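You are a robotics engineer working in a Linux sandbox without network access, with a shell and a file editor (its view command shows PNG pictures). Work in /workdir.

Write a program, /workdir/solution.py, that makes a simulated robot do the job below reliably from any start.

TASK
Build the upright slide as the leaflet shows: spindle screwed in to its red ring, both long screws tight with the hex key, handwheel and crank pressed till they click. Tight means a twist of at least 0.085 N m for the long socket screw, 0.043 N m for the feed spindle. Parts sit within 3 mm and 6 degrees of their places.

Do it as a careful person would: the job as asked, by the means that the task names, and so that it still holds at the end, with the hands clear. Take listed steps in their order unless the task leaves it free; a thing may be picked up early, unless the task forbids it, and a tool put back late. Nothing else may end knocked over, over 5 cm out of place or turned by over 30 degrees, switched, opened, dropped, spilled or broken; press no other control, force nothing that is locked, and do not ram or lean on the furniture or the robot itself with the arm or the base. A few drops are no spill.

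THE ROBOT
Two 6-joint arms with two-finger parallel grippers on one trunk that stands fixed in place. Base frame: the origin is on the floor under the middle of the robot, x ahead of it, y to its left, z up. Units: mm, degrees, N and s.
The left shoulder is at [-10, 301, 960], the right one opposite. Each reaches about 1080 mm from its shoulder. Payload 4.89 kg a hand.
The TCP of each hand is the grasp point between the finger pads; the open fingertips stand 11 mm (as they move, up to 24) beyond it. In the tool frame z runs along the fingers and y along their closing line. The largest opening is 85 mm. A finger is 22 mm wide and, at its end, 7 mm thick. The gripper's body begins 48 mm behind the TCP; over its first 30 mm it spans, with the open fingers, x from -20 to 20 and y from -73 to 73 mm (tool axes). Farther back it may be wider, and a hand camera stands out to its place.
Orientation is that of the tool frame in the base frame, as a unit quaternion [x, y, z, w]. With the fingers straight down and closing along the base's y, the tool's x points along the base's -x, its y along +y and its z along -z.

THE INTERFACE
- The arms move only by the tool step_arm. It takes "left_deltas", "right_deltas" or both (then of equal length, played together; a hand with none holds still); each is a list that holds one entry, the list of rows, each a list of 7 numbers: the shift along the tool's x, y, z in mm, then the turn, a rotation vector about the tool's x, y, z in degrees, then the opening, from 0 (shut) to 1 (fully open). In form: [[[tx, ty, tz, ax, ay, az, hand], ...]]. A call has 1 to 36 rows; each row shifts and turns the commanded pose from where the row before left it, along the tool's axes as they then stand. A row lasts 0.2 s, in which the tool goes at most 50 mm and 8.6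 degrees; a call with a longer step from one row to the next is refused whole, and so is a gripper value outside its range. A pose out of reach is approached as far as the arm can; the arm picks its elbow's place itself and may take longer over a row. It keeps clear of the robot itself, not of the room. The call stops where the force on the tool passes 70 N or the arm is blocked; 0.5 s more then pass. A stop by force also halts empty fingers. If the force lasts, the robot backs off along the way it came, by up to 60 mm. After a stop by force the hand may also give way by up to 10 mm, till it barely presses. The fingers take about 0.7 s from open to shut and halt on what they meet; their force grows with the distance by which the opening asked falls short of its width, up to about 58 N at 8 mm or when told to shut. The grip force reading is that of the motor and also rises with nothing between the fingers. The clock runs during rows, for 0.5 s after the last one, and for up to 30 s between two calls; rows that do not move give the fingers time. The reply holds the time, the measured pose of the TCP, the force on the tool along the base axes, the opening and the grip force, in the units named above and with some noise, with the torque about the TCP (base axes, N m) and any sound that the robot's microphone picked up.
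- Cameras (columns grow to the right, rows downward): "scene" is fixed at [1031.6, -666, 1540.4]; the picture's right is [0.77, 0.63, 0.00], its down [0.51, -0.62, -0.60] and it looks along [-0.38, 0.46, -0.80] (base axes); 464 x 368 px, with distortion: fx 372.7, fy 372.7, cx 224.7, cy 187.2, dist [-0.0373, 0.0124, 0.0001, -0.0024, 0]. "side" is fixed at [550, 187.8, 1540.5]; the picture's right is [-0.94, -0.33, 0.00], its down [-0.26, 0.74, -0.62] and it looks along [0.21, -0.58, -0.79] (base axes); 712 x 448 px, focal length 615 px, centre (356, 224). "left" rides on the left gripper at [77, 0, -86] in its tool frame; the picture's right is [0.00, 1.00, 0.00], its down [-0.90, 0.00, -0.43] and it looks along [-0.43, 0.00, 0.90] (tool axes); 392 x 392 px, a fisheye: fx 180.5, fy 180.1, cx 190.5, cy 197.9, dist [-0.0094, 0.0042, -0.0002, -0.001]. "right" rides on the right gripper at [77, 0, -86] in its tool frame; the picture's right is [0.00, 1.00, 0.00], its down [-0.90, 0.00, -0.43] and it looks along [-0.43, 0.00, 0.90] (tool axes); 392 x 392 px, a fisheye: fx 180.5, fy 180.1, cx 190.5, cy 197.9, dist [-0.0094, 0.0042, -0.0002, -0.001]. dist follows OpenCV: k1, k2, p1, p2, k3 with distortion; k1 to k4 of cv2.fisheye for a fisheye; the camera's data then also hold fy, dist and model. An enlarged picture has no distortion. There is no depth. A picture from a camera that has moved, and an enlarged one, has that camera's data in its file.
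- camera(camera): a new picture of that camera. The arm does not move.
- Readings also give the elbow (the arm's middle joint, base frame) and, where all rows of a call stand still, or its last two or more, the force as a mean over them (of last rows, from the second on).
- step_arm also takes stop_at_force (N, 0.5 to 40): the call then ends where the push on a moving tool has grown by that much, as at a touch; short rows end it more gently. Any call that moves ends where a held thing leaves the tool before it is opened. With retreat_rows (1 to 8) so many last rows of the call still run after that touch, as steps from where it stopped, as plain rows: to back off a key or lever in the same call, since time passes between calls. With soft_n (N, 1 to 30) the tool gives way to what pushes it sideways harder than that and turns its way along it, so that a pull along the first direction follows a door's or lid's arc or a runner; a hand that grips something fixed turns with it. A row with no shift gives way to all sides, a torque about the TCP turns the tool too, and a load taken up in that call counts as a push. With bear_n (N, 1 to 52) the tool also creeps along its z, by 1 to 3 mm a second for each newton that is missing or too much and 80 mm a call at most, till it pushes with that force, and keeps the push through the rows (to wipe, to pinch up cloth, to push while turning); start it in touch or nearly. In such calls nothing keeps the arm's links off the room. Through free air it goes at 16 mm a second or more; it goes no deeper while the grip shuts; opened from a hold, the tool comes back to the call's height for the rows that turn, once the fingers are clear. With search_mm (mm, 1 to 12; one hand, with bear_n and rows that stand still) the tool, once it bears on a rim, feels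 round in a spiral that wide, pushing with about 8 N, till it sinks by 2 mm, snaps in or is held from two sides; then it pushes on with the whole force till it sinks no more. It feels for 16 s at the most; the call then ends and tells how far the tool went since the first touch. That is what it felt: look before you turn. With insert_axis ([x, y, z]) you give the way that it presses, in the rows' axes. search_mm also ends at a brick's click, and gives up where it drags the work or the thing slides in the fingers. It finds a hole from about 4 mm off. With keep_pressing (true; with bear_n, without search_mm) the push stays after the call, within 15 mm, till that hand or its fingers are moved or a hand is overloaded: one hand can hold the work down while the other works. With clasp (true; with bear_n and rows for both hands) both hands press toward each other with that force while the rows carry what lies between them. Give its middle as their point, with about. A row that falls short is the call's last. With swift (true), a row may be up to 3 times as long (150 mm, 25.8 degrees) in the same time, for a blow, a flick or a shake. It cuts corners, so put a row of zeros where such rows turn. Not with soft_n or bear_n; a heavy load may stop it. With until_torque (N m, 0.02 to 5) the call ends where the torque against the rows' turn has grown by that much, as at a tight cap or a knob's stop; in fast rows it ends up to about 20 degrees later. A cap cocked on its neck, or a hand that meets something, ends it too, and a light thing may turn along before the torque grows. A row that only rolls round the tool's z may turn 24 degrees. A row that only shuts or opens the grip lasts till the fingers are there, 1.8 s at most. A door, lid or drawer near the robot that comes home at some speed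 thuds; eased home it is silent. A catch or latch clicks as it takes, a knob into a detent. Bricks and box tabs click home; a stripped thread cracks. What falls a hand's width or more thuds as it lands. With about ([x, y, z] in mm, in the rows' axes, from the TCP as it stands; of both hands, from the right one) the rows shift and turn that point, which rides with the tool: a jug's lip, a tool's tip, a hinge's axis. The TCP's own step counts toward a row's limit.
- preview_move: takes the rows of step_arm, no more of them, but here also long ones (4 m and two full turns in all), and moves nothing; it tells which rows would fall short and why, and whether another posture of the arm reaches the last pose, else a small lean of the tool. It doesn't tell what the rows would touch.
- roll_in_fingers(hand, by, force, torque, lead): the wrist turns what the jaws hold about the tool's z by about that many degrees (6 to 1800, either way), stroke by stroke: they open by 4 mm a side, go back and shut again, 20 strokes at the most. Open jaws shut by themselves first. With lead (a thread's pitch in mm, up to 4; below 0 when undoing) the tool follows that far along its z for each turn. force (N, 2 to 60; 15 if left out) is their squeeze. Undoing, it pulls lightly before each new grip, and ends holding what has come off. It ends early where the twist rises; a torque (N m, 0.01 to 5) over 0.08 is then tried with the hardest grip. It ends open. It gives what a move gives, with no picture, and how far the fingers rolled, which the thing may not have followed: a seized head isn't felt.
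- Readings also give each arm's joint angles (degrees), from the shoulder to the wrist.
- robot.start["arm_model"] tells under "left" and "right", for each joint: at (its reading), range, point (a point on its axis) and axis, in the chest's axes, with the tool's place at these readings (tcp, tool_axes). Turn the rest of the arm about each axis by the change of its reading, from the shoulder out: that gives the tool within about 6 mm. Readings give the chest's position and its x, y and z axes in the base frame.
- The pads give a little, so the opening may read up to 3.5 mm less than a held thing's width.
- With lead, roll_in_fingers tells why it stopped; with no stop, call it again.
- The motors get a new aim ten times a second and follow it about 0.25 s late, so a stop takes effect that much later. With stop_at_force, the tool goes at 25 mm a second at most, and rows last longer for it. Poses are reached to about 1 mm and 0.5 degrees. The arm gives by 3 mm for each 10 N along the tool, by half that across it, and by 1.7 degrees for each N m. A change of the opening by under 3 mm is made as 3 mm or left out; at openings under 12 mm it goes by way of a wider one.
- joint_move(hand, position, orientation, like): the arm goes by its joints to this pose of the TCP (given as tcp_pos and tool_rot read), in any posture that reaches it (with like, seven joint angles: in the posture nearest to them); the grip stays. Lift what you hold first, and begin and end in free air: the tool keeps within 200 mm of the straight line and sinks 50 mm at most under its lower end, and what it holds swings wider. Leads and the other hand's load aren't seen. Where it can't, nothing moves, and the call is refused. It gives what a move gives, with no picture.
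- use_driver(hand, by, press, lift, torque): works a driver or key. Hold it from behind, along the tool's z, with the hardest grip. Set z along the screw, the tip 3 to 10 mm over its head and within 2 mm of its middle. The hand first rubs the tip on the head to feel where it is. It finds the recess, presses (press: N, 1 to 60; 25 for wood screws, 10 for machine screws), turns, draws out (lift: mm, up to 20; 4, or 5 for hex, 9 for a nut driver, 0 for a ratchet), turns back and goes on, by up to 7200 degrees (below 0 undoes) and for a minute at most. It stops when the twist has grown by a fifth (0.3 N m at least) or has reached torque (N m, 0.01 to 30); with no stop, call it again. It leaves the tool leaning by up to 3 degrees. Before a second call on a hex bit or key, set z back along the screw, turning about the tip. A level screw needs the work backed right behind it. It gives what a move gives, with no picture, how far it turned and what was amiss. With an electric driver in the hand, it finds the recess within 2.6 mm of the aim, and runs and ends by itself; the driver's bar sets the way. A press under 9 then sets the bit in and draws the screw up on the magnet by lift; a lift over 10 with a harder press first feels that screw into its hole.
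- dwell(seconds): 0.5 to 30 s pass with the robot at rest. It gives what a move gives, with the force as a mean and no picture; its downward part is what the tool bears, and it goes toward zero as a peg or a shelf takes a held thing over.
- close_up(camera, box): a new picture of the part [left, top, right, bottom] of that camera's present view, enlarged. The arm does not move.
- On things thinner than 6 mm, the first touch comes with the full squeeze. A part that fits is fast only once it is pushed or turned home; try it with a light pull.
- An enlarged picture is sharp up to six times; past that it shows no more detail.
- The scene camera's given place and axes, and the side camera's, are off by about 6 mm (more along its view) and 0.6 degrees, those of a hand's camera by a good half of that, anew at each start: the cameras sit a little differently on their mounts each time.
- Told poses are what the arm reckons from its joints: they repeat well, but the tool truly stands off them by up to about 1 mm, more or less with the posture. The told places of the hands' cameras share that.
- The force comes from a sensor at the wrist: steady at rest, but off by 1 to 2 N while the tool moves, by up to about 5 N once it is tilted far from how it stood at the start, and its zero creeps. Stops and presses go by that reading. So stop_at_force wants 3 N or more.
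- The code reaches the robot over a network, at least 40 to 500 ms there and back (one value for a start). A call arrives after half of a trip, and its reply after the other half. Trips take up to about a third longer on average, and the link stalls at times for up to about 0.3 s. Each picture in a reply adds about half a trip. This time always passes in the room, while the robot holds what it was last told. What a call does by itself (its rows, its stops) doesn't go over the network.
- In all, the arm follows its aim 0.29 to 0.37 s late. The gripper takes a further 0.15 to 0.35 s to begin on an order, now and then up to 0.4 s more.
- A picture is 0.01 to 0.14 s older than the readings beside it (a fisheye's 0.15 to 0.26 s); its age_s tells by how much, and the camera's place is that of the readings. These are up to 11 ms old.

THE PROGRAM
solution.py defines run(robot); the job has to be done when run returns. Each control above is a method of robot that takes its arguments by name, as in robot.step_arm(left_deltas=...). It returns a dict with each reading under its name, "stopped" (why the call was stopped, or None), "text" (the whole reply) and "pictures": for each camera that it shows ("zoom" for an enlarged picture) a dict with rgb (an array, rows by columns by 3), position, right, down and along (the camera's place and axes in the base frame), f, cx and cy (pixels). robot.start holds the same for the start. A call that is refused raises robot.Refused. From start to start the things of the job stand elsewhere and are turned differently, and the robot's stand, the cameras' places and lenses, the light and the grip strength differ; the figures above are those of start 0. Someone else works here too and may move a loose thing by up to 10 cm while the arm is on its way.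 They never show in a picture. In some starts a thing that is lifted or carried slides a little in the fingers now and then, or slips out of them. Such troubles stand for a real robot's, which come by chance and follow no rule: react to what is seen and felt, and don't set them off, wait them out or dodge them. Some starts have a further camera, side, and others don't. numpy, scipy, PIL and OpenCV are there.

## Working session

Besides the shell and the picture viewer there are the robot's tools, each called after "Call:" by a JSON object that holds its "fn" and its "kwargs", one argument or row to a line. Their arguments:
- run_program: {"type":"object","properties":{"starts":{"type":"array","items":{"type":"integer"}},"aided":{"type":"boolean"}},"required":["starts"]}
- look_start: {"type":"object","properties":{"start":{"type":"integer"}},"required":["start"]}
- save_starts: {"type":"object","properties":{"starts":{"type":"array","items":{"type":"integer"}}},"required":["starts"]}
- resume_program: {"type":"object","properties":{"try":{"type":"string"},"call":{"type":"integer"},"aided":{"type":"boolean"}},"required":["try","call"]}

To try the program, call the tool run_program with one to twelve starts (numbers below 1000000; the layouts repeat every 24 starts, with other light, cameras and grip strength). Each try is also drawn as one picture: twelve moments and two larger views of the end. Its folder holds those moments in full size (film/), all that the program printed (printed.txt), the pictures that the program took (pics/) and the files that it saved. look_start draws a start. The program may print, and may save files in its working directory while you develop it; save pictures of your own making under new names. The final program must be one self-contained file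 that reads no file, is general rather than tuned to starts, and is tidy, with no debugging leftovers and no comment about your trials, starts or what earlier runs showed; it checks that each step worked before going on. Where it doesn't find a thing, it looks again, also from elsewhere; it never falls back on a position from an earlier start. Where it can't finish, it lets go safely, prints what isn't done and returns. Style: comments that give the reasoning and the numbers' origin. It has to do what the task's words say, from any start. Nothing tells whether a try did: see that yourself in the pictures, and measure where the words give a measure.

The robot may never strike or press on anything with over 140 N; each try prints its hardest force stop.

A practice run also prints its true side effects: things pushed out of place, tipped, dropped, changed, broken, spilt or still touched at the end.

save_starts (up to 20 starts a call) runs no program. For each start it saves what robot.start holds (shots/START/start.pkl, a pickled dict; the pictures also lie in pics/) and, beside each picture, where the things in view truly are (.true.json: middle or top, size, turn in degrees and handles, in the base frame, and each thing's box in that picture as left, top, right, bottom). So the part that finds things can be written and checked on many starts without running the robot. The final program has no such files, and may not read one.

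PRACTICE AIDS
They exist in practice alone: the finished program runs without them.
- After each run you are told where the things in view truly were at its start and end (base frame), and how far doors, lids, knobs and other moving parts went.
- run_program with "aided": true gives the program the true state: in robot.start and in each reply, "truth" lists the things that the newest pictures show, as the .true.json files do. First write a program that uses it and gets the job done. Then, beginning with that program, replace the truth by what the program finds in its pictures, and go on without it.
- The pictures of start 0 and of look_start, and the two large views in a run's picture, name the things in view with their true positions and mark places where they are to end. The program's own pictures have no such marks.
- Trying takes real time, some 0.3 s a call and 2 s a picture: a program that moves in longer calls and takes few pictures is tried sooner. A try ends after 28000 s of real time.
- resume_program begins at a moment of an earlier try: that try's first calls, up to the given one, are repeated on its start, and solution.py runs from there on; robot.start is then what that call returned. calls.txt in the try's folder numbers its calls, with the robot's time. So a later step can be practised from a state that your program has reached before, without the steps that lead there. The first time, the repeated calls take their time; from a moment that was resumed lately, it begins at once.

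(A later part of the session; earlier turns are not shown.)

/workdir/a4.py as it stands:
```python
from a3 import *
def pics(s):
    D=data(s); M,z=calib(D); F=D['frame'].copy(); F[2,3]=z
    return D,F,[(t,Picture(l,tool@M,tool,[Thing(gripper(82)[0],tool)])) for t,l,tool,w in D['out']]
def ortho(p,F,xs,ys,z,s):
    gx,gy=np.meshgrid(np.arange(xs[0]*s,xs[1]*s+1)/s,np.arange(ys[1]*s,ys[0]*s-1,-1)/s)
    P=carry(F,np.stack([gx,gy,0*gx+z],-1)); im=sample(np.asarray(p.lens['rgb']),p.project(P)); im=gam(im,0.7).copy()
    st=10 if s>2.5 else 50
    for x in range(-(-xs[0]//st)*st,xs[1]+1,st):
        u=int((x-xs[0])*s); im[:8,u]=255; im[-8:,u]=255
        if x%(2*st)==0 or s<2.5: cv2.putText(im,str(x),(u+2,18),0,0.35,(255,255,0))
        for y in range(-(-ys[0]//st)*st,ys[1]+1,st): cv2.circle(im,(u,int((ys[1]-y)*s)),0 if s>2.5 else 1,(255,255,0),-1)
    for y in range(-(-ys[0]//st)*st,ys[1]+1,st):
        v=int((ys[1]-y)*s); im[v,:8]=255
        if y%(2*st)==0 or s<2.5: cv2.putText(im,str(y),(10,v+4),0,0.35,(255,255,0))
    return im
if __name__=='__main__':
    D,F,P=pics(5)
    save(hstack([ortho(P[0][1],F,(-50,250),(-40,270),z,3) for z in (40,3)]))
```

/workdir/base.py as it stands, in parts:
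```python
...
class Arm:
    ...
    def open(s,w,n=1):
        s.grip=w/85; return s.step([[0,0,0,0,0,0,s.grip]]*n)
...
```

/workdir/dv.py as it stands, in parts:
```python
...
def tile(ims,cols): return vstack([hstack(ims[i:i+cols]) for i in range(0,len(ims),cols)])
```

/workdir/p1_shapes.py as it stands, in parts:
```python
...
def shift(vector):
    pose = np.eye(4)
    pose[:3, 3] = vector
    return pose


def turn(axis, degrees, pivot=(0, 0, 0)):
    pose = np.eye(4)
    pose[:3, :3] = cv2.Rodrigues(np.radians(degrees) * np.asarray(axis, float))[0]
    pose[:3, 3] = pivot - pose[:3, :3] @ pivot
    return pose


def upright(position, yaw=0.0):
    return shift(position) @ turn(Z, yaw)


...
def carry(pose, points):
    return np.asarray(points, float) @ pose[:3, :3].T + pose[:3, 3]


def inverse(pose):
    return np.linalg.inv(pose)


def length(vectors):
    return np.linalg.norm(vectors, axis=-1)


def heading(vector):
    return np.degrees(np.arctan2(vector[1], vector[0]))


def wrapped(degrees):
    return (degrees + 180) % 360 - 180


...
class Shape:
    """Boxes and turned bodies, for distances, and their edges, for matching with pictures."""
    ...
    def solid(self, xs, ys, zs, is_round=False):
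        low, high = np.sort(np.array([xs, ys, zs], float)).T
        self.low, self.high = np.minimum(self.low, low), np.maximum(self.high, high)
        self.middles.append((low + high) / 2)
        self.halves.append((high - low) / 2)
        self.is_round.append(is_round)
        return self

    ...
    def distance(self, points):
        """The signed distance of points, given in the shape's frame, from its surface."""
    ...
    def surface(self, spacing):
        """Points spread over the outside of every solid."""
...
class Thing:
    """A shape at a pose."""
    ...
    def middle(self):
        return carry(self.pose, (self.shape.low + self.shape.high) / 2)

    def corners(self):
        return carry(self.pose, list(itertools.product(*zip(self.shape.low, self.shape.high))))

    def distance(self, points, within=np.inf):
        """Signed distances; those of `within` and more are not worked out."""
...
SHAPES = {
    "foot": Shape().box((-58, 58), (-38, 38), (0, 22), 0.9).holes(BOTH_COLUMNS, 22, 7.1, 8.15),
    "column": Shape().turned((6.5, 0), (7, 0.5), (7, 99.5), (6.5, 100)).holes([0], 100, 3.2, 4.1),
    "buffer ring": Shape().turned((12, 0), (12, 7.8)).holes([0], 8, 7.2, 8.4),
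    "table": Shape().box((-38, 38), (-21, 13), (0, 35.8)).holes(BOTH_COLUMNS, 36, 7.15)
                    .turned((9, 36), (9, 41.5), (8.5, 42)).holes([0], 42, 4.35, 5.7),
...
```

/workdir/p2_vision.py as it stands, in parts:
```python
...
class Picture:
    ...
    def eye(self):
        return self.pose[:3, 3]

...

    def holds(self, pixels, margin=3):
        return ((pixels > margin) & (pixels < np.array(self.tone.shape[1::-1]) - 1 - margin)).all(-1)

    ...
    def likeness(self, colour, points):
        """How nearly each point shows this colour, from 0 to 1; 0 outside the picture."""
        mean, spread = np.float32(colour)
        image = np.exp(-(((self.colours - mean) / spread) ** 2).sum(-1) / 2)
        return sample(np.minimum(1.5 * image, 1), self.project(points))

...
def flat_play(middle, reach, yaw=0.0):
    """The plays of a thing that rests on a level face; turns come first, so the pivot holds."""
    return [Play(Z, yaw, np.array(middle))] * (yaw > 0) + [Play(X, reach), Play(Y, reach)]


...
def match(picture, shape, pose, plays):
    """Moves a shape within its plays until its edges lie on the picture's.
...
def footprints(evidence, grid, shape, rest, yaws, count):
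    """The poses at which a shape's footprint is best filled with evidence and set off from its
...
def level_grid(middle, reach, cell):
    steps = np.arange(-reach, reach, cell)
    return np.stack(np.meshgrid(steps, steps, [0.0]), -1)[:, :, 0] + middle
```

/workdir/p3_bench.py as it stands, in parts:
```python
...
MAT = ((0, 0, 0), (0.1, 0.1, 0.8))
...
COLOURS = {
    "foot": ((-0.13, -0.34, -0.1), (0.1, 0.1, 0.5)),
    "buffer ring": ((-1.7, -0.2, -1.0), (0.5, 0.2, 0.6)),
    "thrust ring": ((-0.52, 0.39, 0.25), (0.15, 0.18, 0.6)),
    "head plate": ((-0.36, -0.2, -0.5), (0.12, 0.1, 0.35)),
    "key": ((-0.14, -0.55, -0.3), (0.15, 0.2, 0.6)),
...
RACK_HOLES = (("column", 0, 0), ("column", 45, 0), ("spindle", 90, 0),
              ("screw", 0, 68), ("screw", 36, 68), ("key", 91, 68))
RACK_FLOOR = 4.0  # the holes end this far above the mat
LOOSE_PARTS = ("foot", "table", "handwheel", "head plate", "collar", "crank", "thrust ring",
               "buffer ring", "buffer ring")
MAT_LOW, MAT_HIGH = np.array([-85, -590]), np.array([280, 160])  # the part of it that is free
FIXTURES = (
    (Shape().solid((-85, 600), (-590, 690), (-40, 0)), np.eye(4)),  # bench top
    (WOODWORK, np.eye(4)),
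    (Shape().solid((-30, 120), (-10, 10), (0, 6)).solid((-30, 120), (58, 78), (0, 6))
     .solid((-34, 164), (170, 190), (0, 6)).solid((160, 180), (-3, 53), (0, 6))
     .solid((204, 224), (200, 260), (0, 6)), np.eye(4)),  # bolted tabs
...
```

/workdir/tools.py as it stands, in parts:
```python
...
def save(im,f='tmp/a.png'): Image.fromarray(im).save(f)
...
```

```bash
cd /workdir && cat runs/017_start0/printed.txt 2>/dev/null | head -60; ls runs; grep -l "use_driver\|twist has grown" runs/*/printed.txt runs/*/calls.txt; grep -h ">>" runs/*/printed.txt | sort | uniq | cut -c1-420 | head -40
```

```text
[ 1.33504319e-14 -8.22258928e-15 -1.24038744e+02]
    long socket screw [848.0, -280.0, 931.0] -122.0 3 [869.0, 993.0]
    long socket screw [720.0, -122.0, 806.0] -90.0 2 [744.0, 868.0]
   peck (0, 0) 428.8 [848.8, -280.6, 994.8] z [-1.01  0.64] yaw -31.8 F [0.5, 0.4, 1.9] T [-0.06, 0.03, 0.02] w 9.6 57.9 stopped in row 4 (right hand): the force on the tool changed by as much as was asked; the commanded pose now lies on the row's line, as far along as t
   peck (-1, 0) 432.3 [848.8, -280.7, 994.4] z [-1.01  0.64] yaw -31.8 F [0.8, -0.2, 1.0] T [-0.01, 0.08, 0.03] w 9.6 57.6 stopped in row 4 (right hand): the force on the tool changed by as much as was asked; the commanded pose now lies on the row's line, as far along as t
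   peck (0, -1) 436.9 [849.4, -281.4, 994.3] z [-1.35  1.11] yaw -32.3 F [-0.1, 0.2, 1.5] T [-0.06, -0.04, 0.04] w 9.6 57.3 stopped in row 4 (right hand): the force on the tool changed by as much as was asked; the commanded pose now lies on the row's line, as far along as t
   peck (1, 0) 440.6 [850.5, -281.0, 994.5] z [-1.35  1.11] yaw -32.3 F [-0.2, 0.1, 0.9] T [-0.04, -0.06, 0.04] w 9.6 58.4 stopped in row 4 (right hand): the force on the tool changed by as much as was asked; the commanded pose now lies on the row's line, as far along as t
   peck (0, 1) 444.1 [849.7, -280.3, 994.7] z [-1.35  1.11] yaw -32.3 F [0.1, -0.2, 0.9] T [0.01, -0.01, 0.03] w 9.6 57.8 stopped in row 4 (right hand): the force on the tool changed by as much as was asked; the commanded pose now lies on the row's line, as far along as t
   peck (-1, -1) 448.7 [848.0, -281.4, 994.4] z [-1.01  0.64] yaw -31.8 F [-0.3, 0.5, 1.1] T [-0.07, -0.08, 0.03] w 9.6 58.0 stopped in row 5 (right hand): the force on the tool changed by as much as was asked; the commanded pose now lies on the row's line, as far along as t
   peck (1, -1) 452.1 [850.2, -282.2, 994.5] z [-1.01  0.64] yaw -31.8 F [-0.3, 0.0, 1.1] T [-0.04, -0.03, 0.02] w 9.6 56.9 stopped in row 4 (right hand): the force on the tool changed by as much as was asked; the commanded pose now lies on the row's line, as far along as t
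   peck (1, 1) 456.8 [850.0, -279.9, 994.5] z [-1.48  0.67] yaw -32.3 F [0.0, -0.2, 0.3] T [-0.01, -0.04, 0.01] w 9.6 57.7 stopped in row 5 (right hand): the force on the tool changed by as much as was asked; the commanded pose now lies on the row's line, as far along as t
   peck (-1, 1) 460.3 [848.8, -280.1, 994.2] z [-1.48  0.67] yaw -32.3 F [0.6, 0.9, 0.9] T [-0.11, 0.04, 0.02] w 9.6 57.8 stopped in row 5 (right hand): the force on the tool changed by as much as was asked; the commanded pose now lies on the row's line, as far along as t
   peck (-2, 0) 463.8 [848.0, -281.0, 994.6] z [-1.48  0.67] yaw -32.3 F [0.0, 0.4, 1.5] T [-0.09, -0.03, 0.02] w 9.6 57.9 stopped in row 4 (right hand): the force on the tool changed by as much as was asked; the commanded pose now lies on the row's line, as far along as t
   peck (0, -2) 468.4 [849.9, -282.8, 994.3] z [-1.17  0.93] yaw -31.7 F [0.4, 0.1, 0.7] T [-0.08, 0.02, 0.02] w 9.6 57.4 stopped in row 5 (right hand): the force on the tool changed by as much as was asked; the commanded pose now lies on the row's line, as far along as t
   peck (2, 0) 471.9 [851.5, -280.4, 994.3] z [-1.13  1.04] yaw -31.7 F [0.4, 0.7, 0.1] T [-0.15, 0.02, 0.01] w 9.6 57.8 stopped in row 4 (right hand): the force on the tool changed by as much as was asked; the commanded pose now lies on the row's line, as far along as t
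   peck (0, 2) 475.4 [849.9, -279.2, 994.3] z [-1.13  1.04] yaw -31.7 F [0.8, 0.3, 1.8] T [-0.09, 0.05, 0.01] w 9.6 57.8 stopped in row 4 (right hand): the force on the tool changed by as much as was asked; the commanded pose now lies on the row's line, as far along as t
ins 477.5 [849.7, -279.3, 994.0] z [-1.13  1.04] yaw -31.7 F [0.4, 0.2, 1.0] T [-0.1, 0.03, 0.02] w 9.6 57.4 stopped in row 3 (right hand): the force on the tool changed by as much as was asked; the commanded pose now lies on the row's line, as far along as t
    head plate [836.0, -300.0, 856.0] -123.0 0 [848.0, 864.0]
    long socket screw [846.0, -277.0, 926.0] -122.0 6 [864.0, 988.0]
    long socket screw [720.0, -122.0, 806.0] -90.0 2 [744.0, 868.0]
    head plate [836.0, -300.0, 856.0] -123.0 0 [848.0, 864.0]
    long socket screw [878.0, -362.0, 744.0] 106.0 89 [735.0, 752.0]
    long socket screw [720.0, -122.0, 806.0] -90.0 2 [744.0, 868.0]
at 487.8 [720.0, -121.8, 875.2] z [-0.11  0.11] yaw 0.0 F [0.4, 0.3, 0.4] T [-0.08, 0.05, 0.01] w 31.9 0.0 
grip 490.6 [720.0, -121.8, 875.3] z [-0.11  0.11] yaw 0.0 F [0.48, 0.36, 0.62] T [-0.09, 0.04, 0.01] w 9.6 58.0 
    long socket screw [878.0, -362.0, 744.0] 106.0 89 [735.0, 752.0]
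    long socket screw [720.0, -122.0, 961.0] -90.0 2 [899.0, 1023.0]
[ 1.33504319e-14 -8.22258928e-15 -1.24038744e+02]
    long socket screw [878.0, -362.0, 744.0] 106.0 89 [735.0, 752.0]
    long socket screw [822.0, -321.0, 931.0] -122.0 3 [869.0, 993.0]
   peck (0, 0) 499.5 [823.4, -321.3, 995.1] z [-1.23  0.71] yaw -32.0 F [0.9, 0.0, 1.2] T [-0.03, 0.07, 0.03] w 9.6 57.9 stopped in row 5 (right hand): the force on the tool changed by as much as was asked; the commanded pose now lies on the row's line, as far along as t
   peck (-1, 0) 504.1 [821.9, -321.0, 995.2] z [-1.23  0.71] yaw -32.0 F [0.1, 0.4, 1.3] T [-0.1, -0.02, 0.03] w 9.6 57.2 stopped in row 4 (right hand): the force on the tool changed by as much as was asked; the commanded pose now lies on the row's line, as far along as t
   peck (0, -1) 508.7 [823.4, -321.8, 994.9] z [-1.23  0.71] yaw -32.0 F [0.3, 0.7, 1.3] T [-0.13, -0.02, 0.02] w 9.6 58.5 stopped in row 4 (right hand): the force on the tool changed by as much as was asked; the commanded pose now lies on the row's line, as far along as t
   peck (1, 0) 513.3 [824.6, -322.3, 995.2] z [-1.23  0.71] yaw -32.0 F [0.7, 0.2, 0.9] T [-0.02, 0.06, 0.02] w 9.6 58.3 stopped in row 4 (right hand): the force on the tool changed by as much as was asked; the commanded pose now lies on the row's line, as far along as t
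   peck (0, 1) 516.8 [823.3, -320.9, 995.3] z [-1.23  0.71] yaw -32.0 F [0.3, 0.0, 1.4] T [-0.03, -0.02, 0.04] w 9.6 57.9 stopped in row 4 (right hand): the force on the tool changed by as much as was asked; the commanded pose now lies on the row's line, as far along as t
   peck (-1, -1) 521.4 [822.7, -322.0, 995.0] z [-1.23  0.71] yaw -32.0 F [0.4, 0.0, 0.9] T [-0.07, 0.04, 0.03] w 9.6 57.7 stopped in row 5 (right hand): the force on the tool changed by as much as was asked; the commanded pose now lies on the row's line, as far along as t
   peck (1, -1) 524.8 [824.8, -322.5, 995.1] z [-1.23  0.71] yaw -32.0 F [-0.1, 0.4, 1.4] T [-0.09, -0.07, 0.03] w 9.6 57.2 stopped in row 4 (right hand): the force on the tool changed by as much as was asked; the commanded pose now lies on the row's line, as far along as t
   peck (1, 1) 528.2 [824.8, -320.4, 995.0] z [-1.23  0.71] yaw -32.0 F [0.3, 0.4, 1.6] T [-0.08, 0.01, 0.01] w 9.6 57.7 stopped in row 4 (right hand): the force on the tool changed by as much as was asked; the commanded pose now lies on the row's line, as far along as t
   peck (-1, 1) 532.7 [822.4, -321.0, 995.2] z [-1.24  1.07] yaw -32.0 F [0.0, 0.1, 1.3] T [-0.01, 0.01, 0.01] w 9.6 57.6 stopped in row 4 (right hand): the force on the tool changed by as much as was asked; the commanded pose now lies on the row's line, as far along as t
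   peck (-2, 0) 536.2 [821.8, -321.7, 995.0] z [-1.24  1.07] yaw -32.0 F [0.4, -0.1, 0.5] T [0.01, 0.03, 0.03] w 9.6 57.7 stopped in row 4 (right hand): the force on the tool changed by as much as was asked; the commanded pose now lies on the row's line, as far along as t
   peck (0, -2) 539.6 [823.4, -323.7, 994.9] z [-1.24  1.07] yaw -32.0 F [-0.1, 0.1, 1.6] T [-0.06, -0.03, 0.02] w 9.6 57.5 stopped in row 4 (right hand): the force on the tool changed by as much as was asked; the commanded pose now lies on the row's line, as far along as t
   peck (2, 0) 543.1 [825.5, -321.7, 994.7] z [-1.24  1.07] yaw -32.0 F [0.3, 0.0, 1.0] T [-0.01, 0.02, 0.01] w 9.6 57.4 stopped in row 4 (right hand): the force on the tool changed by as much as was asked; the commanded pose now lies on the row's line, as far along as t
   peck (0, 2) 546.5 [823.4, -319.6, 994.9] z [-1.24  1.07] yaw -32.0 F [0.8, 0.6, 0.9] T [-0.1, 0.06, 0.02] w 9.6 57.8 stopped in row 4 (right hand): the force on the tool changed by as much as was asked; the commanded pose now lies on the row's line, as far along as t
ins 548.6 [823.2, -319.6, 994.4] z [-1.24  1.07] yaw -32.0 F [0.2, 0.1, 0.4] T [-0.06, 0.0, 0.01] w 9.6 57.5 stopped in row 3 (right hand): the force on the tool changed by as much as was asked; the commanded pose now lies on the row's line, as far along as t
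    head plate [836.0, -300.0, 856.0] -123.0 0 [848.0, 864.0]
    long socket screw [878.0, -362.0, 744.0] 106.0 89 [735.0, 752.0]
    long socket screw [818.0, -317.0, 926.0] -122.0 7 [864.0, 988.0]
    head plate [836.0, -300.0, 856.0] -123.0 0 [848.0, 864.0]
    long socket screw [878.0, -362.0, 744.0] 106.0 89 [735.0, 752.0]
    long socket screw [888.0, -361.0, 757.0] -113.0 101 [738.0, 775.0]
at 561.1 [775.3, -123.1, 854.8] z [ 0. -0.] yaw 90.2 F [0.1, 0.1, 0.2] T [-0.04, 0.02, 0.03] w 40.0 0.1 
grip 563.8 [775.3, -123.1, 854.8] z [ 0. -0.] yaw 90.2 F [0.19, -0.02, 0.21] T [-0.03, 0.03, 0.03] w 15.9 57.9 
    blue hex key [776.0, -124.0, 952.0] -90.0 3 [897.0, 1006.0]
over 571.4 [848.5, -280.1, 992.5] z [0.1  0.06] yaw 58.0 F [-0.1, -0.1, -0.1] T [0.0, -0.02, 0.04] w 15.9 57.6 
    long socket screw [878.0, -362.0, 744.0] 106.0 89 [735.0, 752.0]
    long socket screw [888.0, -361.0, 757.0] -113.0 101 [738.0, 775.0]
    blue hex key [848.0, -281.0, 935.0] -122.0 3 [880.0, 990.0]
003_start0
004_start0
005_start0
006_start0
007_start0
008_start0
009_start0
010_start0
011_start0
012_start0
013_start0
014_start0
015_start0
016_start0
017_start0
018_start0
019_start0
020_start0
020_start1
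020_start2
020_start3
021_start0
021_start10
021_start18
021_start20
021_start21
021_start5
runs/018_start0/printed.txt
runs/018_start0/calls.txt
   >> None | fingers rolled: 900.0 strokes: 6
   >> None | fingers rolled: 930.0 strokes: 6
   >> the twist at the wrist rose to the torque asked for | fingers rolled: 310.0 strokes: 4
```

```bash
cd /workdir && cut -c1-330 runs/018_start0/printed.txt | tail -32; tail -12 runs/018_start0/calls.txt | cut -c1-250; cut -c1-300 runs/019_start0/printed.txt | tail -30
```

```text
    long socket screw [849.0, -280.0, 814.0] -123.0 0 [752.0, 876.0]
    long socket screw [823.0, -322.0, 932.0] -122.0 0 [870.0, 994.0]
   peck (0, 0) 460.0 [821.0, -319.7, 985.2] z [ 1.24 -1.07] yaw -32.2 F [0.4, 0.4, 0.5] T [-0.04, 0.07, 0.02] w 9.6 57.8 
ins 465.0 [821.2, -320.5, 886.5] z [ 1.16 -0.93] yaw -32.2 F [0.5, -0.2, 0.9] T [0.03, 0.07, 0.04] w 9.6 57.6 stopped in row 23 (rig
    head plate [836.0, -301.0, 856.0] -122.0 0 [848.0, 864.0]
    long socket screw [849.0, -280.0, 814.0] -123.0 0 [752.0, 876.0]
    long socket screw [823.0, -322.0, 818.0] -122.0 0 [756.0, 880.0]
    head plate [836.0, -300.0, 856.0] -123.0 0 [848.0, 864.0]
    long socket screw [849.0, -280.0, 814.0] -123.0 0 [752.0, 876.0]
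    long socket screw [823.0, -321.0, 814.0] -130.0 0 [752.0, 876.0]
at 476.8 [776.0, -123.4, 852.2] z [ 0.23 -0.34] yaw 0.3 F [-0.4, -0.1, 0.6] T [0.0, -0.07, 0.04] w 85.3 0.1 
grip 480.1 [776.1, -123.5, 852.5] z [ 0.23 -0.34] yaw 0.3 F [-0.4, 0.04, 0.56] T [0.01, -0.05, 0.04] w 67.9 57.7 
    blue hex key [775.0, -122.0, 952.0] -90.0 1 [898.0, 1006.0]
over 487.9 [848.2, -280.0, 989.6] z [-0.22  0.4 ] yaw 57.7 F [0.1, 0.2, 0.0] T [-0.05, 0.02, 0.02] w 67.9 57.6 
    long socket screw [849.0, -280.0, 814.0] -123.0 0 [752.0, 876.0]
    long socket screw [823.0, -321.0, 814.0] -130.0 0 [752.0, 876.0]
    blue hex key [846.0, -280.0, 934.0] -32.0 2 [880.0, 988.0]
drv 551.8 [848.0, -281.2, 984.0] z [-1.27  1.12] yaw -139.6 F [0.2, 0.9, -1.0] T [-0.14, 0.03, 0.0] w 67.9 57.2  turned: 814.0
    slide foot [836.0, -300.0, 751.0] 58.0 0 [740.0, 762.0]
    long socket screw [849.0, -280.0, 811.0] 154.0 0 [749.0, 873.0]
    long socket screw [823.0, -321.0, 814.0] -130.0 0 [752.0, 876.0]
    blue hex key [848.0, -281.0, 929.0] 130.0 0 [876.0, 982.0]
drv 605.3 [848.1, -280.0, 981.4] z [-1.35  0.75] yaw -142.3 F [0.4, -0.2, -0.9] T [0.01, 0.06, 0.0] w 67.9 57.1  turned: 782.0
    slide foot [836.0, -300.0, 751.0] 58.0 0 [740.0, 762.0]
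    long socket screw [849.0, -280.0, 809.0] 94.0 0 [747.0, 871.0]
    long socket screw [823.0, -321.0, 814.0] -130.0 0 [752.0, 876.0]
    blue hex key [848.0, -280.0, 926.0] 128.0 0 [873.0, 979.0]
drv 644.2 [848.6, -280.3, 974.1] z [-0.74 -1.16] yaw -55.5 F [0.2, 0.3, 1.2] T [-0.08, 0.05, 0.03] w 67.9 57.0 the twist has grown turned: 441.0
    slide foot [836.0, -300.0, 751.0] 58.0 0 [740.0, 762.0]
    long socket screw [849.0, -280.0, 808.0] 1.0 0 [746.0, 870.0]
    long socket screw [823.0, -321.0, 814.0] -130.0 0 [752.0, 876.0]
    blue hex key [848.0, -280.0, 919.0] -145.0 0 [866.0, 972.0]
251 551.8 s use_driver
252 551.9 s camera
253 552.0 s camera
254 552.1 s close_up
255 605.3 s use_driver
256 605.3 s camera
257 605.5 s camera
258 605.6 s close_up
259 644.2 s use_driver
260 644.3 s camera
261 644.4 s camera
262 644.6 s close_up
at 440.1 [652.4, -507.7, 763.0] z [0. 0.] yaw 0.3 F [0.1, 0.5, 0.1] T [-0.07, 0.01, 0.03] w 44.7 0.0 
grip 443.3 [652.4, -507.7, 763.2] z [0.11 0.  ] yaw 0.3 F [0.11, 0.44, 0.41] T [-0.08, 0.01, 0.03] w 25.2 57.5 
above 449.7 [835.5, -300.9, 914.0] z [0.2  0.11] yaw 58.2 F [0.3, 0.2, 0.3] T [-0.04, 0.03, 0.01] w 25.2 57.6 
ins 452.4 [836.1, -300.5, 886.7] z [0.2  0.11] yaw 58.2 F [-0.2, 0.5, 1.4] T [-0.08, -0.02, 0.02] w 25.2 57.9 stopped in row 9 (righ
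    graduated collar [836.0, -301.0, 870.0] 52.0 0 [864.0, 876.0]
    feed spindle [836.0, -301.0, 844.0] -33.0 0 [801.0, 886.0]
at 463.8 [708.9, -440.2, 761.1] z [0. 0.] yaw 87.2 F [1.1, 0.0, 0.4] T [-0.02, 0.15, 0.03] w 75.1 0.1 
grip 467.1 [709.0, -440.2, 761.2] z [ 0.16 -0.  ] yaw 87.2 F [0.86, -0.21, 0.4] T [0.01, 0.12, 0.05] w 53.9 57.0 
above 477.7 [835.2, -300.7, 911.2] z [ 0.16 -0.04] yaw -121.7 F [0.5, 0.4, -1.8] T [-0.08, 0.07, 0.02] w 53.9 56.8 
ins 479.3 [835.8, -300.6, 905.1] z [ 0.16 -0.04] yaw -121.7 F [0.4, 0.2, -1.3] T [-0.02, 0.05, 0.01] w 53.9 57.3 stopped in row 5 (righ
    slide handwheel [835.0, -301.0, 892.0] -122.0 1 [884.0, 901.0]
bear 481.4 [835.9, -300.2, 899.2] z [0.1  0.06] yaw -121.7 F [-1.22, 0.32, 7.53] T [0.02, 0.16, 0.01] w 53.9 57.1 
    slide handwheel [836.0, -301.0, 886.0] -122.0 1 [878.0, 895.0]
bear 483.4 [836.8, -300.4, 898.5] z [0.1  0.06] yaw -122.3 F [-1.31, -0.09, 20.45] T [0.02, 0.03, 0.02] w 53.9 57.2 
    slide handwheel [836.0, -301.0, 886.0] -123.0 0 [878.0, 894.0]
bear 485.4 [837.2, -300.1, 882.8] z [0.2  0.11] yaw -122.1 F [-0.88, -0.11, 25.38] T [-0.09, 0.08, 0.04] w 53.6 56.4 
    slide handwheel [836.0, -301.0, 886.0] -123.0 0 [878.0, 894.0]
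bear 487.5 [836.5, -300.6, 859.4] z [ 0.07 -0.36] yaw -122.0 F [-2.53, -0.4, 29.21] T [-0.16, 0.67, 0.03] w 53.9 49.7  heard: snap
    slide handwheel [836.0, -301.0, 885.0] -125.0 0 [877.0, 893.0]
    slide foot [836.0, -300.0, 751.0] 58.0 0 [740.0, 762.0]
    graduated collar [836.0, -301.0, 870.0] 52.0 0 [864.0, 876.0]
    feed spindle [836.0, -301.0, 844.0] -33.0 0 [801.0, 886.0]
    slide handwheel [836.0, -301.0, 885.0] -125.0 0 [877.0, 893.0]
at 502.2 [622.7, -189.2, 765.1] z [-12.31   8.03] yaw -33.0 F [-0.5, 0.7, -0.1] T [-0.09, -0.08, 0.04] w 30.4 0.0 
grip 504.9 [622.8, -189.3, 765.1] z [-12.31   8.03] yaw -33.0 F [-0.52, 0.8, -0.06] T [-0.13, -0.07, 0.05] w 12.8 58.1 
    crank handle [612.0, -182.0, 946.0] 57.0 90 [939.0, 952.0]
above 512.8 [807.5, -312.2, 927.0] z [ 53.42 -14.26] yaw -14.2 F [1.0, -1.5, 1.8] T [0.09, 0.31, 0.18] w 12.8 57.4 
    crank handle [826.0, -318.0, 917.0] 73.0 0 [899.0, 935.0]
ins 515.7 [806.9, -311.7, 914.3] z [ 53.56 -14.09] yaw -14.9 F [1.3, -1.3, 3.6] T [0.13, 0.36, 0.2] w 12.8 57.0 stopped in row 10 (rig
    crank handle [826.0, -317.0, 904.0] 73.0 0 [886.0, 922.0]
```

```bash
cd /workdir && cat >> p3_bench.py <<'EOF'


class Bench:
    """What is known to stand on the bench."""

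    def __init__(self):
        self.frame = None
        self.fixtures, self.parts = [], []
        self.unsurveyed = True

    def set_frame(self, frame):
        self.frame = frame
        self.fixtures = [Thing(shape, frame @ pose) for shape, pose in FIXTURES]

    @property
    def height(self):
        return self.frame[2, 3]

    @property
    def things(self):
        """Until every loose part has been seen, the tallest of them might lie anywhere."""
        anywhere = Shape().solid(*zip(MAT_LOW, MAT_HIGH), (0, SHAPES["table"].high[2]))
        return self.fixtures + self.parts + [Thing(anywhere, self.frame)] * self.unsurveyed

    def hole(self, x, y):
        """The pose of a part that stands in a rack; the key's handle lies across the rack."""
        return self.frame @ upright([x, y, RACK_FLOOR], 90)

    def gap(self, thing, enough=40.0):
        """The least distance from a thing on the mat to the mat's edges and to other things."""
        points = carry(thing.pose, thing.shape.surface(12))
        local = carry(inverse(self.frame), points)[:, :2]
        others = [other for other in self.fixtures[1:] + self.parts if other is not thing]
        return min((local - MAT_LOW).min(), *[other.distance(points, enough).min() for other in others])

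    def recognise(self, pictures, kind, rests):
        """The likeliest place in any picture of a part lying in one of these ways, or None.

        Its colour and footprint propose places, and its edges decide between them.
        """
        shape, proposals = SHAPES[kind], []
        for picture, rest in itertools.product(pictures, rests):
            top = Thing(shape, rest).corners()[:, 2].max()
            ray = picture.ray(np.array(picture.tone.shape[1::-1]) / 2)
            grid = level_grid(picture.eye + ray * (self.height + 0.8 * top - picture.eye[2]) / ray[2], 230, 2)
            evidence = picture.likeness(COLOURS[kind], grid) - picture.likeness(MAT, grid)
            yaws = [0] if kind in ROUND_PARTS and rest[2, 2] > 0.99 else range(0, 360, 10)
            for score, pose in footprints(evidence, grid, shape, rest, yaws, 4):
                thing = Thing(shape, shift(-0.8 * top * Z) @ pose, kind)
                if score > 0.3 and self.gap(thing) > -8:
                    proposals.append((score, picture, thing))
        best, best_score = None, 0.25
        for score, picture, thing in sorted(proposals, key=lambda proposal: -proposal[0])[:5]:
            found = match_lying(picture, thing, reach=7, yaw=12, either_way=True)
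            if score * found.quality > best_score:
                best, best_score = Thing(shape, found.pose, kind), score * found.quality
        return best


def match_lying(picture, part, reach, yaw, either_way=False):
    """Matches a part that lies on the mat, if need be also turned end for end."""
    if part.name in ROUND_PARTS and part.pose[2, 2] > 0.99:
        return match(picture, part.shape, part.pose, flat_play(part.middle, reach))
    poses = [turn(Z, spin, part.middle) @ part.pose for spin in (0, 180)[:1 + either_way]]
    return max((match(picture, part.shape, pose, flat_play(part.middle, reach, yaw)) for pose in poses),
               key=lambda found: found.quality)
EOF
python3 - <<'EOF'
s=open('/workdir/p2_vision.py').read()
s=s.replace('''    def holds(self, pixels, margin=3):''','''    def ray(self, pixel):
        """The direction of a pixel of an enlarged picture."""
        return self.pose[:3, :3] @ [*(pixel - [self.lens["cx"], self.lens["cy"]]) / self.lens["f"], 1]

    def holds(self, pixels, margin=3):''')
open('/workdir/p2_vision.py','w').write(s)
s=open('/workdir/p1_shapes.py').read()
s+='''ROUND_PARTS = ("column", "buffer ring", "spindle", "thrust ring", "screw", "collar", "handwheel", "crank")


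def resting(kind, tilt=0.0, roll=0.0):
    """The pose of a part that is tipped over by these angles and lies on z = 0, about the origin."""
    shape, pose = SHAPES[kind], turn(Y, tilt) @ turn(Z, roll)
    lowest = carry(pose, shape.surface(2))[:, 2].min()
    return shift([*-Thing(shape, pose).middle[:2], -lowest]) @ pose
'''
open('/workdir/p1_shapes.py','w').write(s)
EOF
cat > a11.py <<'EOF'
from a4 import *
np.set_printoptions(precision=1,suppress=True)
names={'slide foot':'foot','red buffer ring':'buffer ring','slide table':'table','thrust ring':'thrust ring','head plate':'head plate','graduated collar':'collar','slide handwheel':'handwheel','crank handle':'crank'}
for s in (0,5,10,18,20,21):
    D,F,P=pics(s); b=Bench(); b.set_frame(F); ps=[p for t,p in P if t in ('survey','racks')]; t0=time.time(); out=[]
    for k in LOOSE_PARTS:
        th=b.recognise(ps,k,[resting(k,90 if k=='crank' else 0)])
        if th is None: out.append(k+' NONE'); continue
        b.parts.append(th)
        tr=min([t for t in D['T'] if names.get(t['name'])==k],key=lambda t:length(np.array(t['centre'])-th.middle))
        out.append(f"{k} {length((th.middle-tr['centre'])[:2]):.1f}"+(f" {wrapped(heading(th.pose[:3,0 if k!='crank' else 2])-tr['yaw']):.0f}" if k in('foot','table','head plate','crank') else ''))
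    print(s,*out,round(time.time()-t0,1),sep=' | ')
EOF
python3 a11.py
```

```text
0 | foot 2.7 -180 | table 0.8 1 | handwheel 1.5 | head plate 1.3 177 | collar 1.2 | crank 0.2 -88 | thrust ring 1.1 | buffer ring 0.5 | buffer ring 0.5 | 6.4
5 | foot 2.5 -180 | table 4.6 -2 | handwheel 2.0 | head plate 1.8 0 | collar 1.1 | crank 0.6 -91 | thrust ring 0.9 | buffer ring 0.8 | buffer ring 0.8 | 6.1
10 | foot 2.3 1 | table 0.7 1 | handwheel 1.1 | head plate 0.7 -180 | collar 1.7 | crank 2.0 -90 | thrust ring 1.4 | buffer ring 0.2 | buffer ring 0.2 | 5.5
18 | foot 1.0 1 | table 0.8 -0 | handwheel 1.2 | head plate 0.7 -179 | collar 1.1 | crank 1.1 -87 | thrust ring 1.0 | buffer ring 0.7 | buffer ring 0.7 | 5.9
20 | foot 0.4 1 | table 190.2 108 | handwheel 0.6 | head plate 192.2 -102 | collar 1.0 | crank 0.9 -88 | thrust ring 0.6 | buffer ring 0.9 | buffer ring 0.9 | 5.6
21 | foot 0.7 180 | table 1.1 -0 | handwheel 0.4 | head plate 0.4 180 | collar 193.6 | crank 0.5 -91 | thrust ring 1.3 | buffer ring 0.6 | buffer ring 0.6 | 5.7
```

```bash
cd /workdir && cat > a12.py <<'EOF'
from a4 import *
ims=[]
for s in (20,21):
    D,F,P=pics(s); ims+=[p.lens['rgb'] for t,p in P if t in ('survey','racks')]
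save(tile(ims,5))
EOF
python3 a12.py
```

```text
(no output)
```

View /workdir/tmp/a.png

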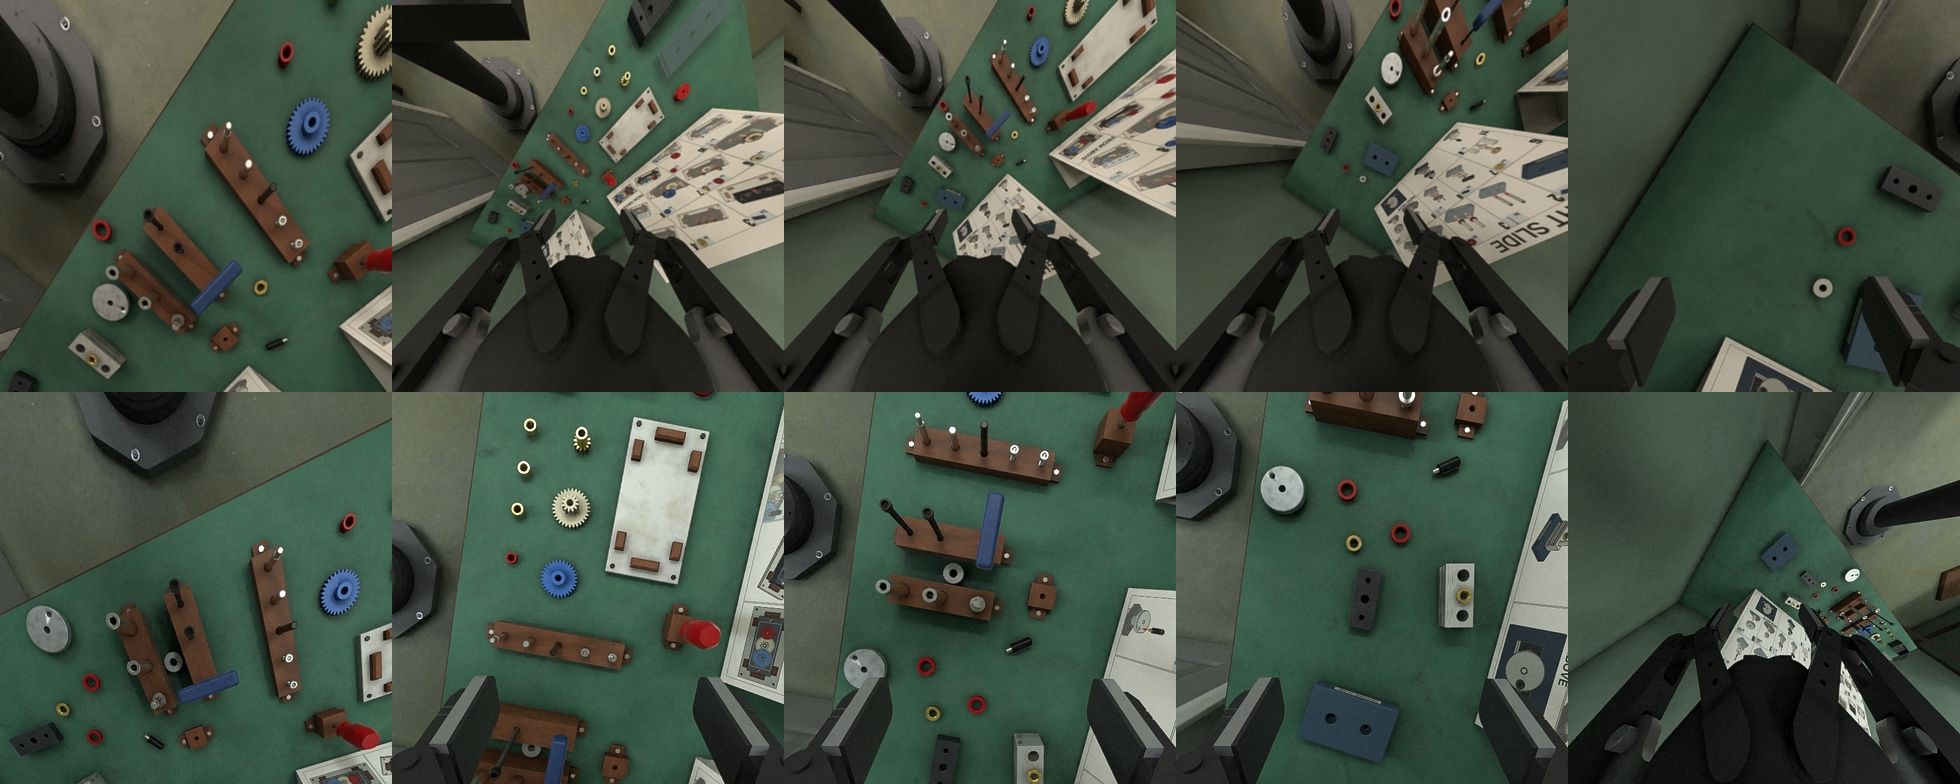

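```bash
cd /workdir && python3 - <<'EOF'
s=open('p3_bench.py').read()
s=s.replace("evidence = picture.likeness(COLOURS[kind], grid) - picture.likeness(MAT, grid)\n            yaws","evidence = 2 * picture.likeness(COLOURS[kind], grid) - 1\n            yaws")
s=s.replace("if score > 0.3 and self.gap(thing) > -8:","if score > 0.2 and self.is_vacant(thing.middle):")
s=s.replace("best, best_score = None, 0.25","best, best_score = None, 0.15")
s=s.replace('''    def recognise(self''','''    def is_vacant(self, point):
        """Whether a point lies over the mat and beside all that is known."""
        points = np.array([[*point[:2], self.height + z] for z in (3, 10)])
        return (carry(inverse(self.frame), point)[:2] > MAT_LOW).all() and all(
            other.distance(points, 5).min() > 3 for other in self.fixtures[1:] + self.parts)

    def recognise(self''')
s=s.replace("best, best_score = Thing(shape, found.pose, kind), score * found.quality","best, best_score = Thing(shape, found.pose, kind), score * found.quality; best.dbg=(score,found.quality)")
open('p3_bench.py','w').write(s)
s=open('a11.py').read()
s=s.replace("t0=time.time(); out=[]","t0=time.time(); out=[]\n    b.parts=[Thing(SHAPES[k],b.hole(x,y),k) for k,x,y in RACK_HOLES]")
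s=s.replace('out.append(f"{k} {length','out.append(f"{k} {th.dbg[0]:.2f}*{th.dbg[1]:.2f} {length')
s=s.replace("for k in LOOSE_PARTS:","for k in LOOSE_PARTS+LOOSE_PARTS[:-1]:")
open('a11.py','w').write(s)
EOF
python3 a11.py; sed -i 's/; best.dbg=(score,found.quality)//' p3_bench.py
```

```text
0 | foot 0.80*0.87 2.7 -180 | table 0.67*0.91 0.8 1 | handwheel 0.85*0.96 1.5 | head plate 0.81*0.80 1.3 177 | collar 0.57*0.97 1.7 | crank 0.62*0.74 0.2 -88 | thrust ring 0.73*0.99 1.1 | buffer ring 0.65*1.00 0.5 | buffer ring 0.45*0.62 410.9 | foot NONE | table NONE | handwheel NONE | head plate 0.38*0.61 402.6 74 | collar NONE | crank 0.50*0.43 89.8 -167 | thrust ring NONE | buffer ring 0.21*1.00 1.5 | 8.0
5 | foot 0.77*0.92 2.5 1 | table 0.59*0.88 2.1 -2 | handwheel 0.87*0.95 2.0 | head plate 0.82*0.86 1.8 0 | collar 0.67*0.95 1.1 | crank 0.53*0.74 0.6 -91 | thrust ring 0.64*1.00 1.1 | buffer ring 0.65*0.99 0.8 | buffer ring 0.62*1.00 0.9 | foot NONE | table NONE | handwheel NONE | head plate 0.58*0.46 321.4 90 | collar 0.60*0.88 308.3 | crank 0.44*0.54 163.3 -3 | thrust ring NONE | buffer ring 0.47*0.54 383.5 | 8.4
10 | foot 0.81*0.93 2.3 1 | table 0.59*0.94 0.7 1 | handwheel 0.90*0.95 1.0 | head plate 0.47*0.96 0.6 -180 | collar 0.67*0.98 1.7 | crank 0.60*0.79 1.6 -90 | thrust ring 0.56*0.83 4.0 | buffer ring 0.61*1.00 0.5 | buffer ring 0.58*1.00 0.2 | foot NONE | table NONE | handwheel NONE | head plate 0.41*0.52 225.7 -116 | collar 0.41*0.44 244.9 | crank 0.41*0.58 650.4 170 | thrust ring NONE | buffer ring 0.47*0.64 345.7 | 8.6
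18 | foot 0.85*0.98 1.0 1 | table 0.50*0.94 0.8 -0 | handwheel 0.86*0.88 1.3 | head plate 0.88*0.89 0.7 -179 | collar 0.78*1.00 1.1 | crank 0.72*0.77 1.1 -87 | thrust ring 0.76*0.99 1.0 | buffer ring 0.63*1.00 0.7 | buffer ring 0.62*0.99 0.9 | foot NONE | table NONE | handwheel NONE | head plate 0.46*0.44 399.0 72 | collar 0.48*0.59 208.3 | crank 0.58*0.51 187.0 126 | thrust ring NONE | buffer ring 0.53*0.59 376.9 | 9.7
20 | foot 0.81*0.95 0.4 1 | table 0.55*0.92 1.1 -2 | handwheel 0.89*0.96 0.6 | head plate 0.81*0.91 1.0 -1 | collar 0.79*1.00 1.0 | crank 0.55*0.77 0.9 -88 | thrust ring 0.70*1.00 0.6 | buffer ring 0.60*1.00 0.9 | buffer ring 0.57*0.99 0.6 | foot NONE | table 0.45*0.43 240.8 -83 | handwheel NONE | head plate 0.55*0.45 365.2 115 | collar 0.38*0.44 224.9 | crank 0.55*0.59 292.9 -88 | thrust ring 0.42*0.88 301.2 | buffer ring 0.45*0.62 387.2 | 8.8
21 | foot 0.85*0.95 0.7 180 | table 0.63*0.95 1.1 -0 | handwheel 0.92*0.95 0.4 | head plate 0.89*0.93 0.4 180 | collar 0.54*1.00 0.3 | crank 0.68*0.74 0.5 -87 | thrust ring 0.67*1.00 0.9 | buffer ring 0.66*1.00 0.6 | buffer ring 0.64*1.00 1.2 | foot NONE | table 0.64*0.28 84.9 167 | handwheel NONE | head plate 0.50*0.42 227.8 9 | collar 0.39*0.55 444.2 | crank 0.54*0.64 247.3 116 | thrust ring NONE | buffer ring 0.55*0.58 390.6 | 9.0
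```

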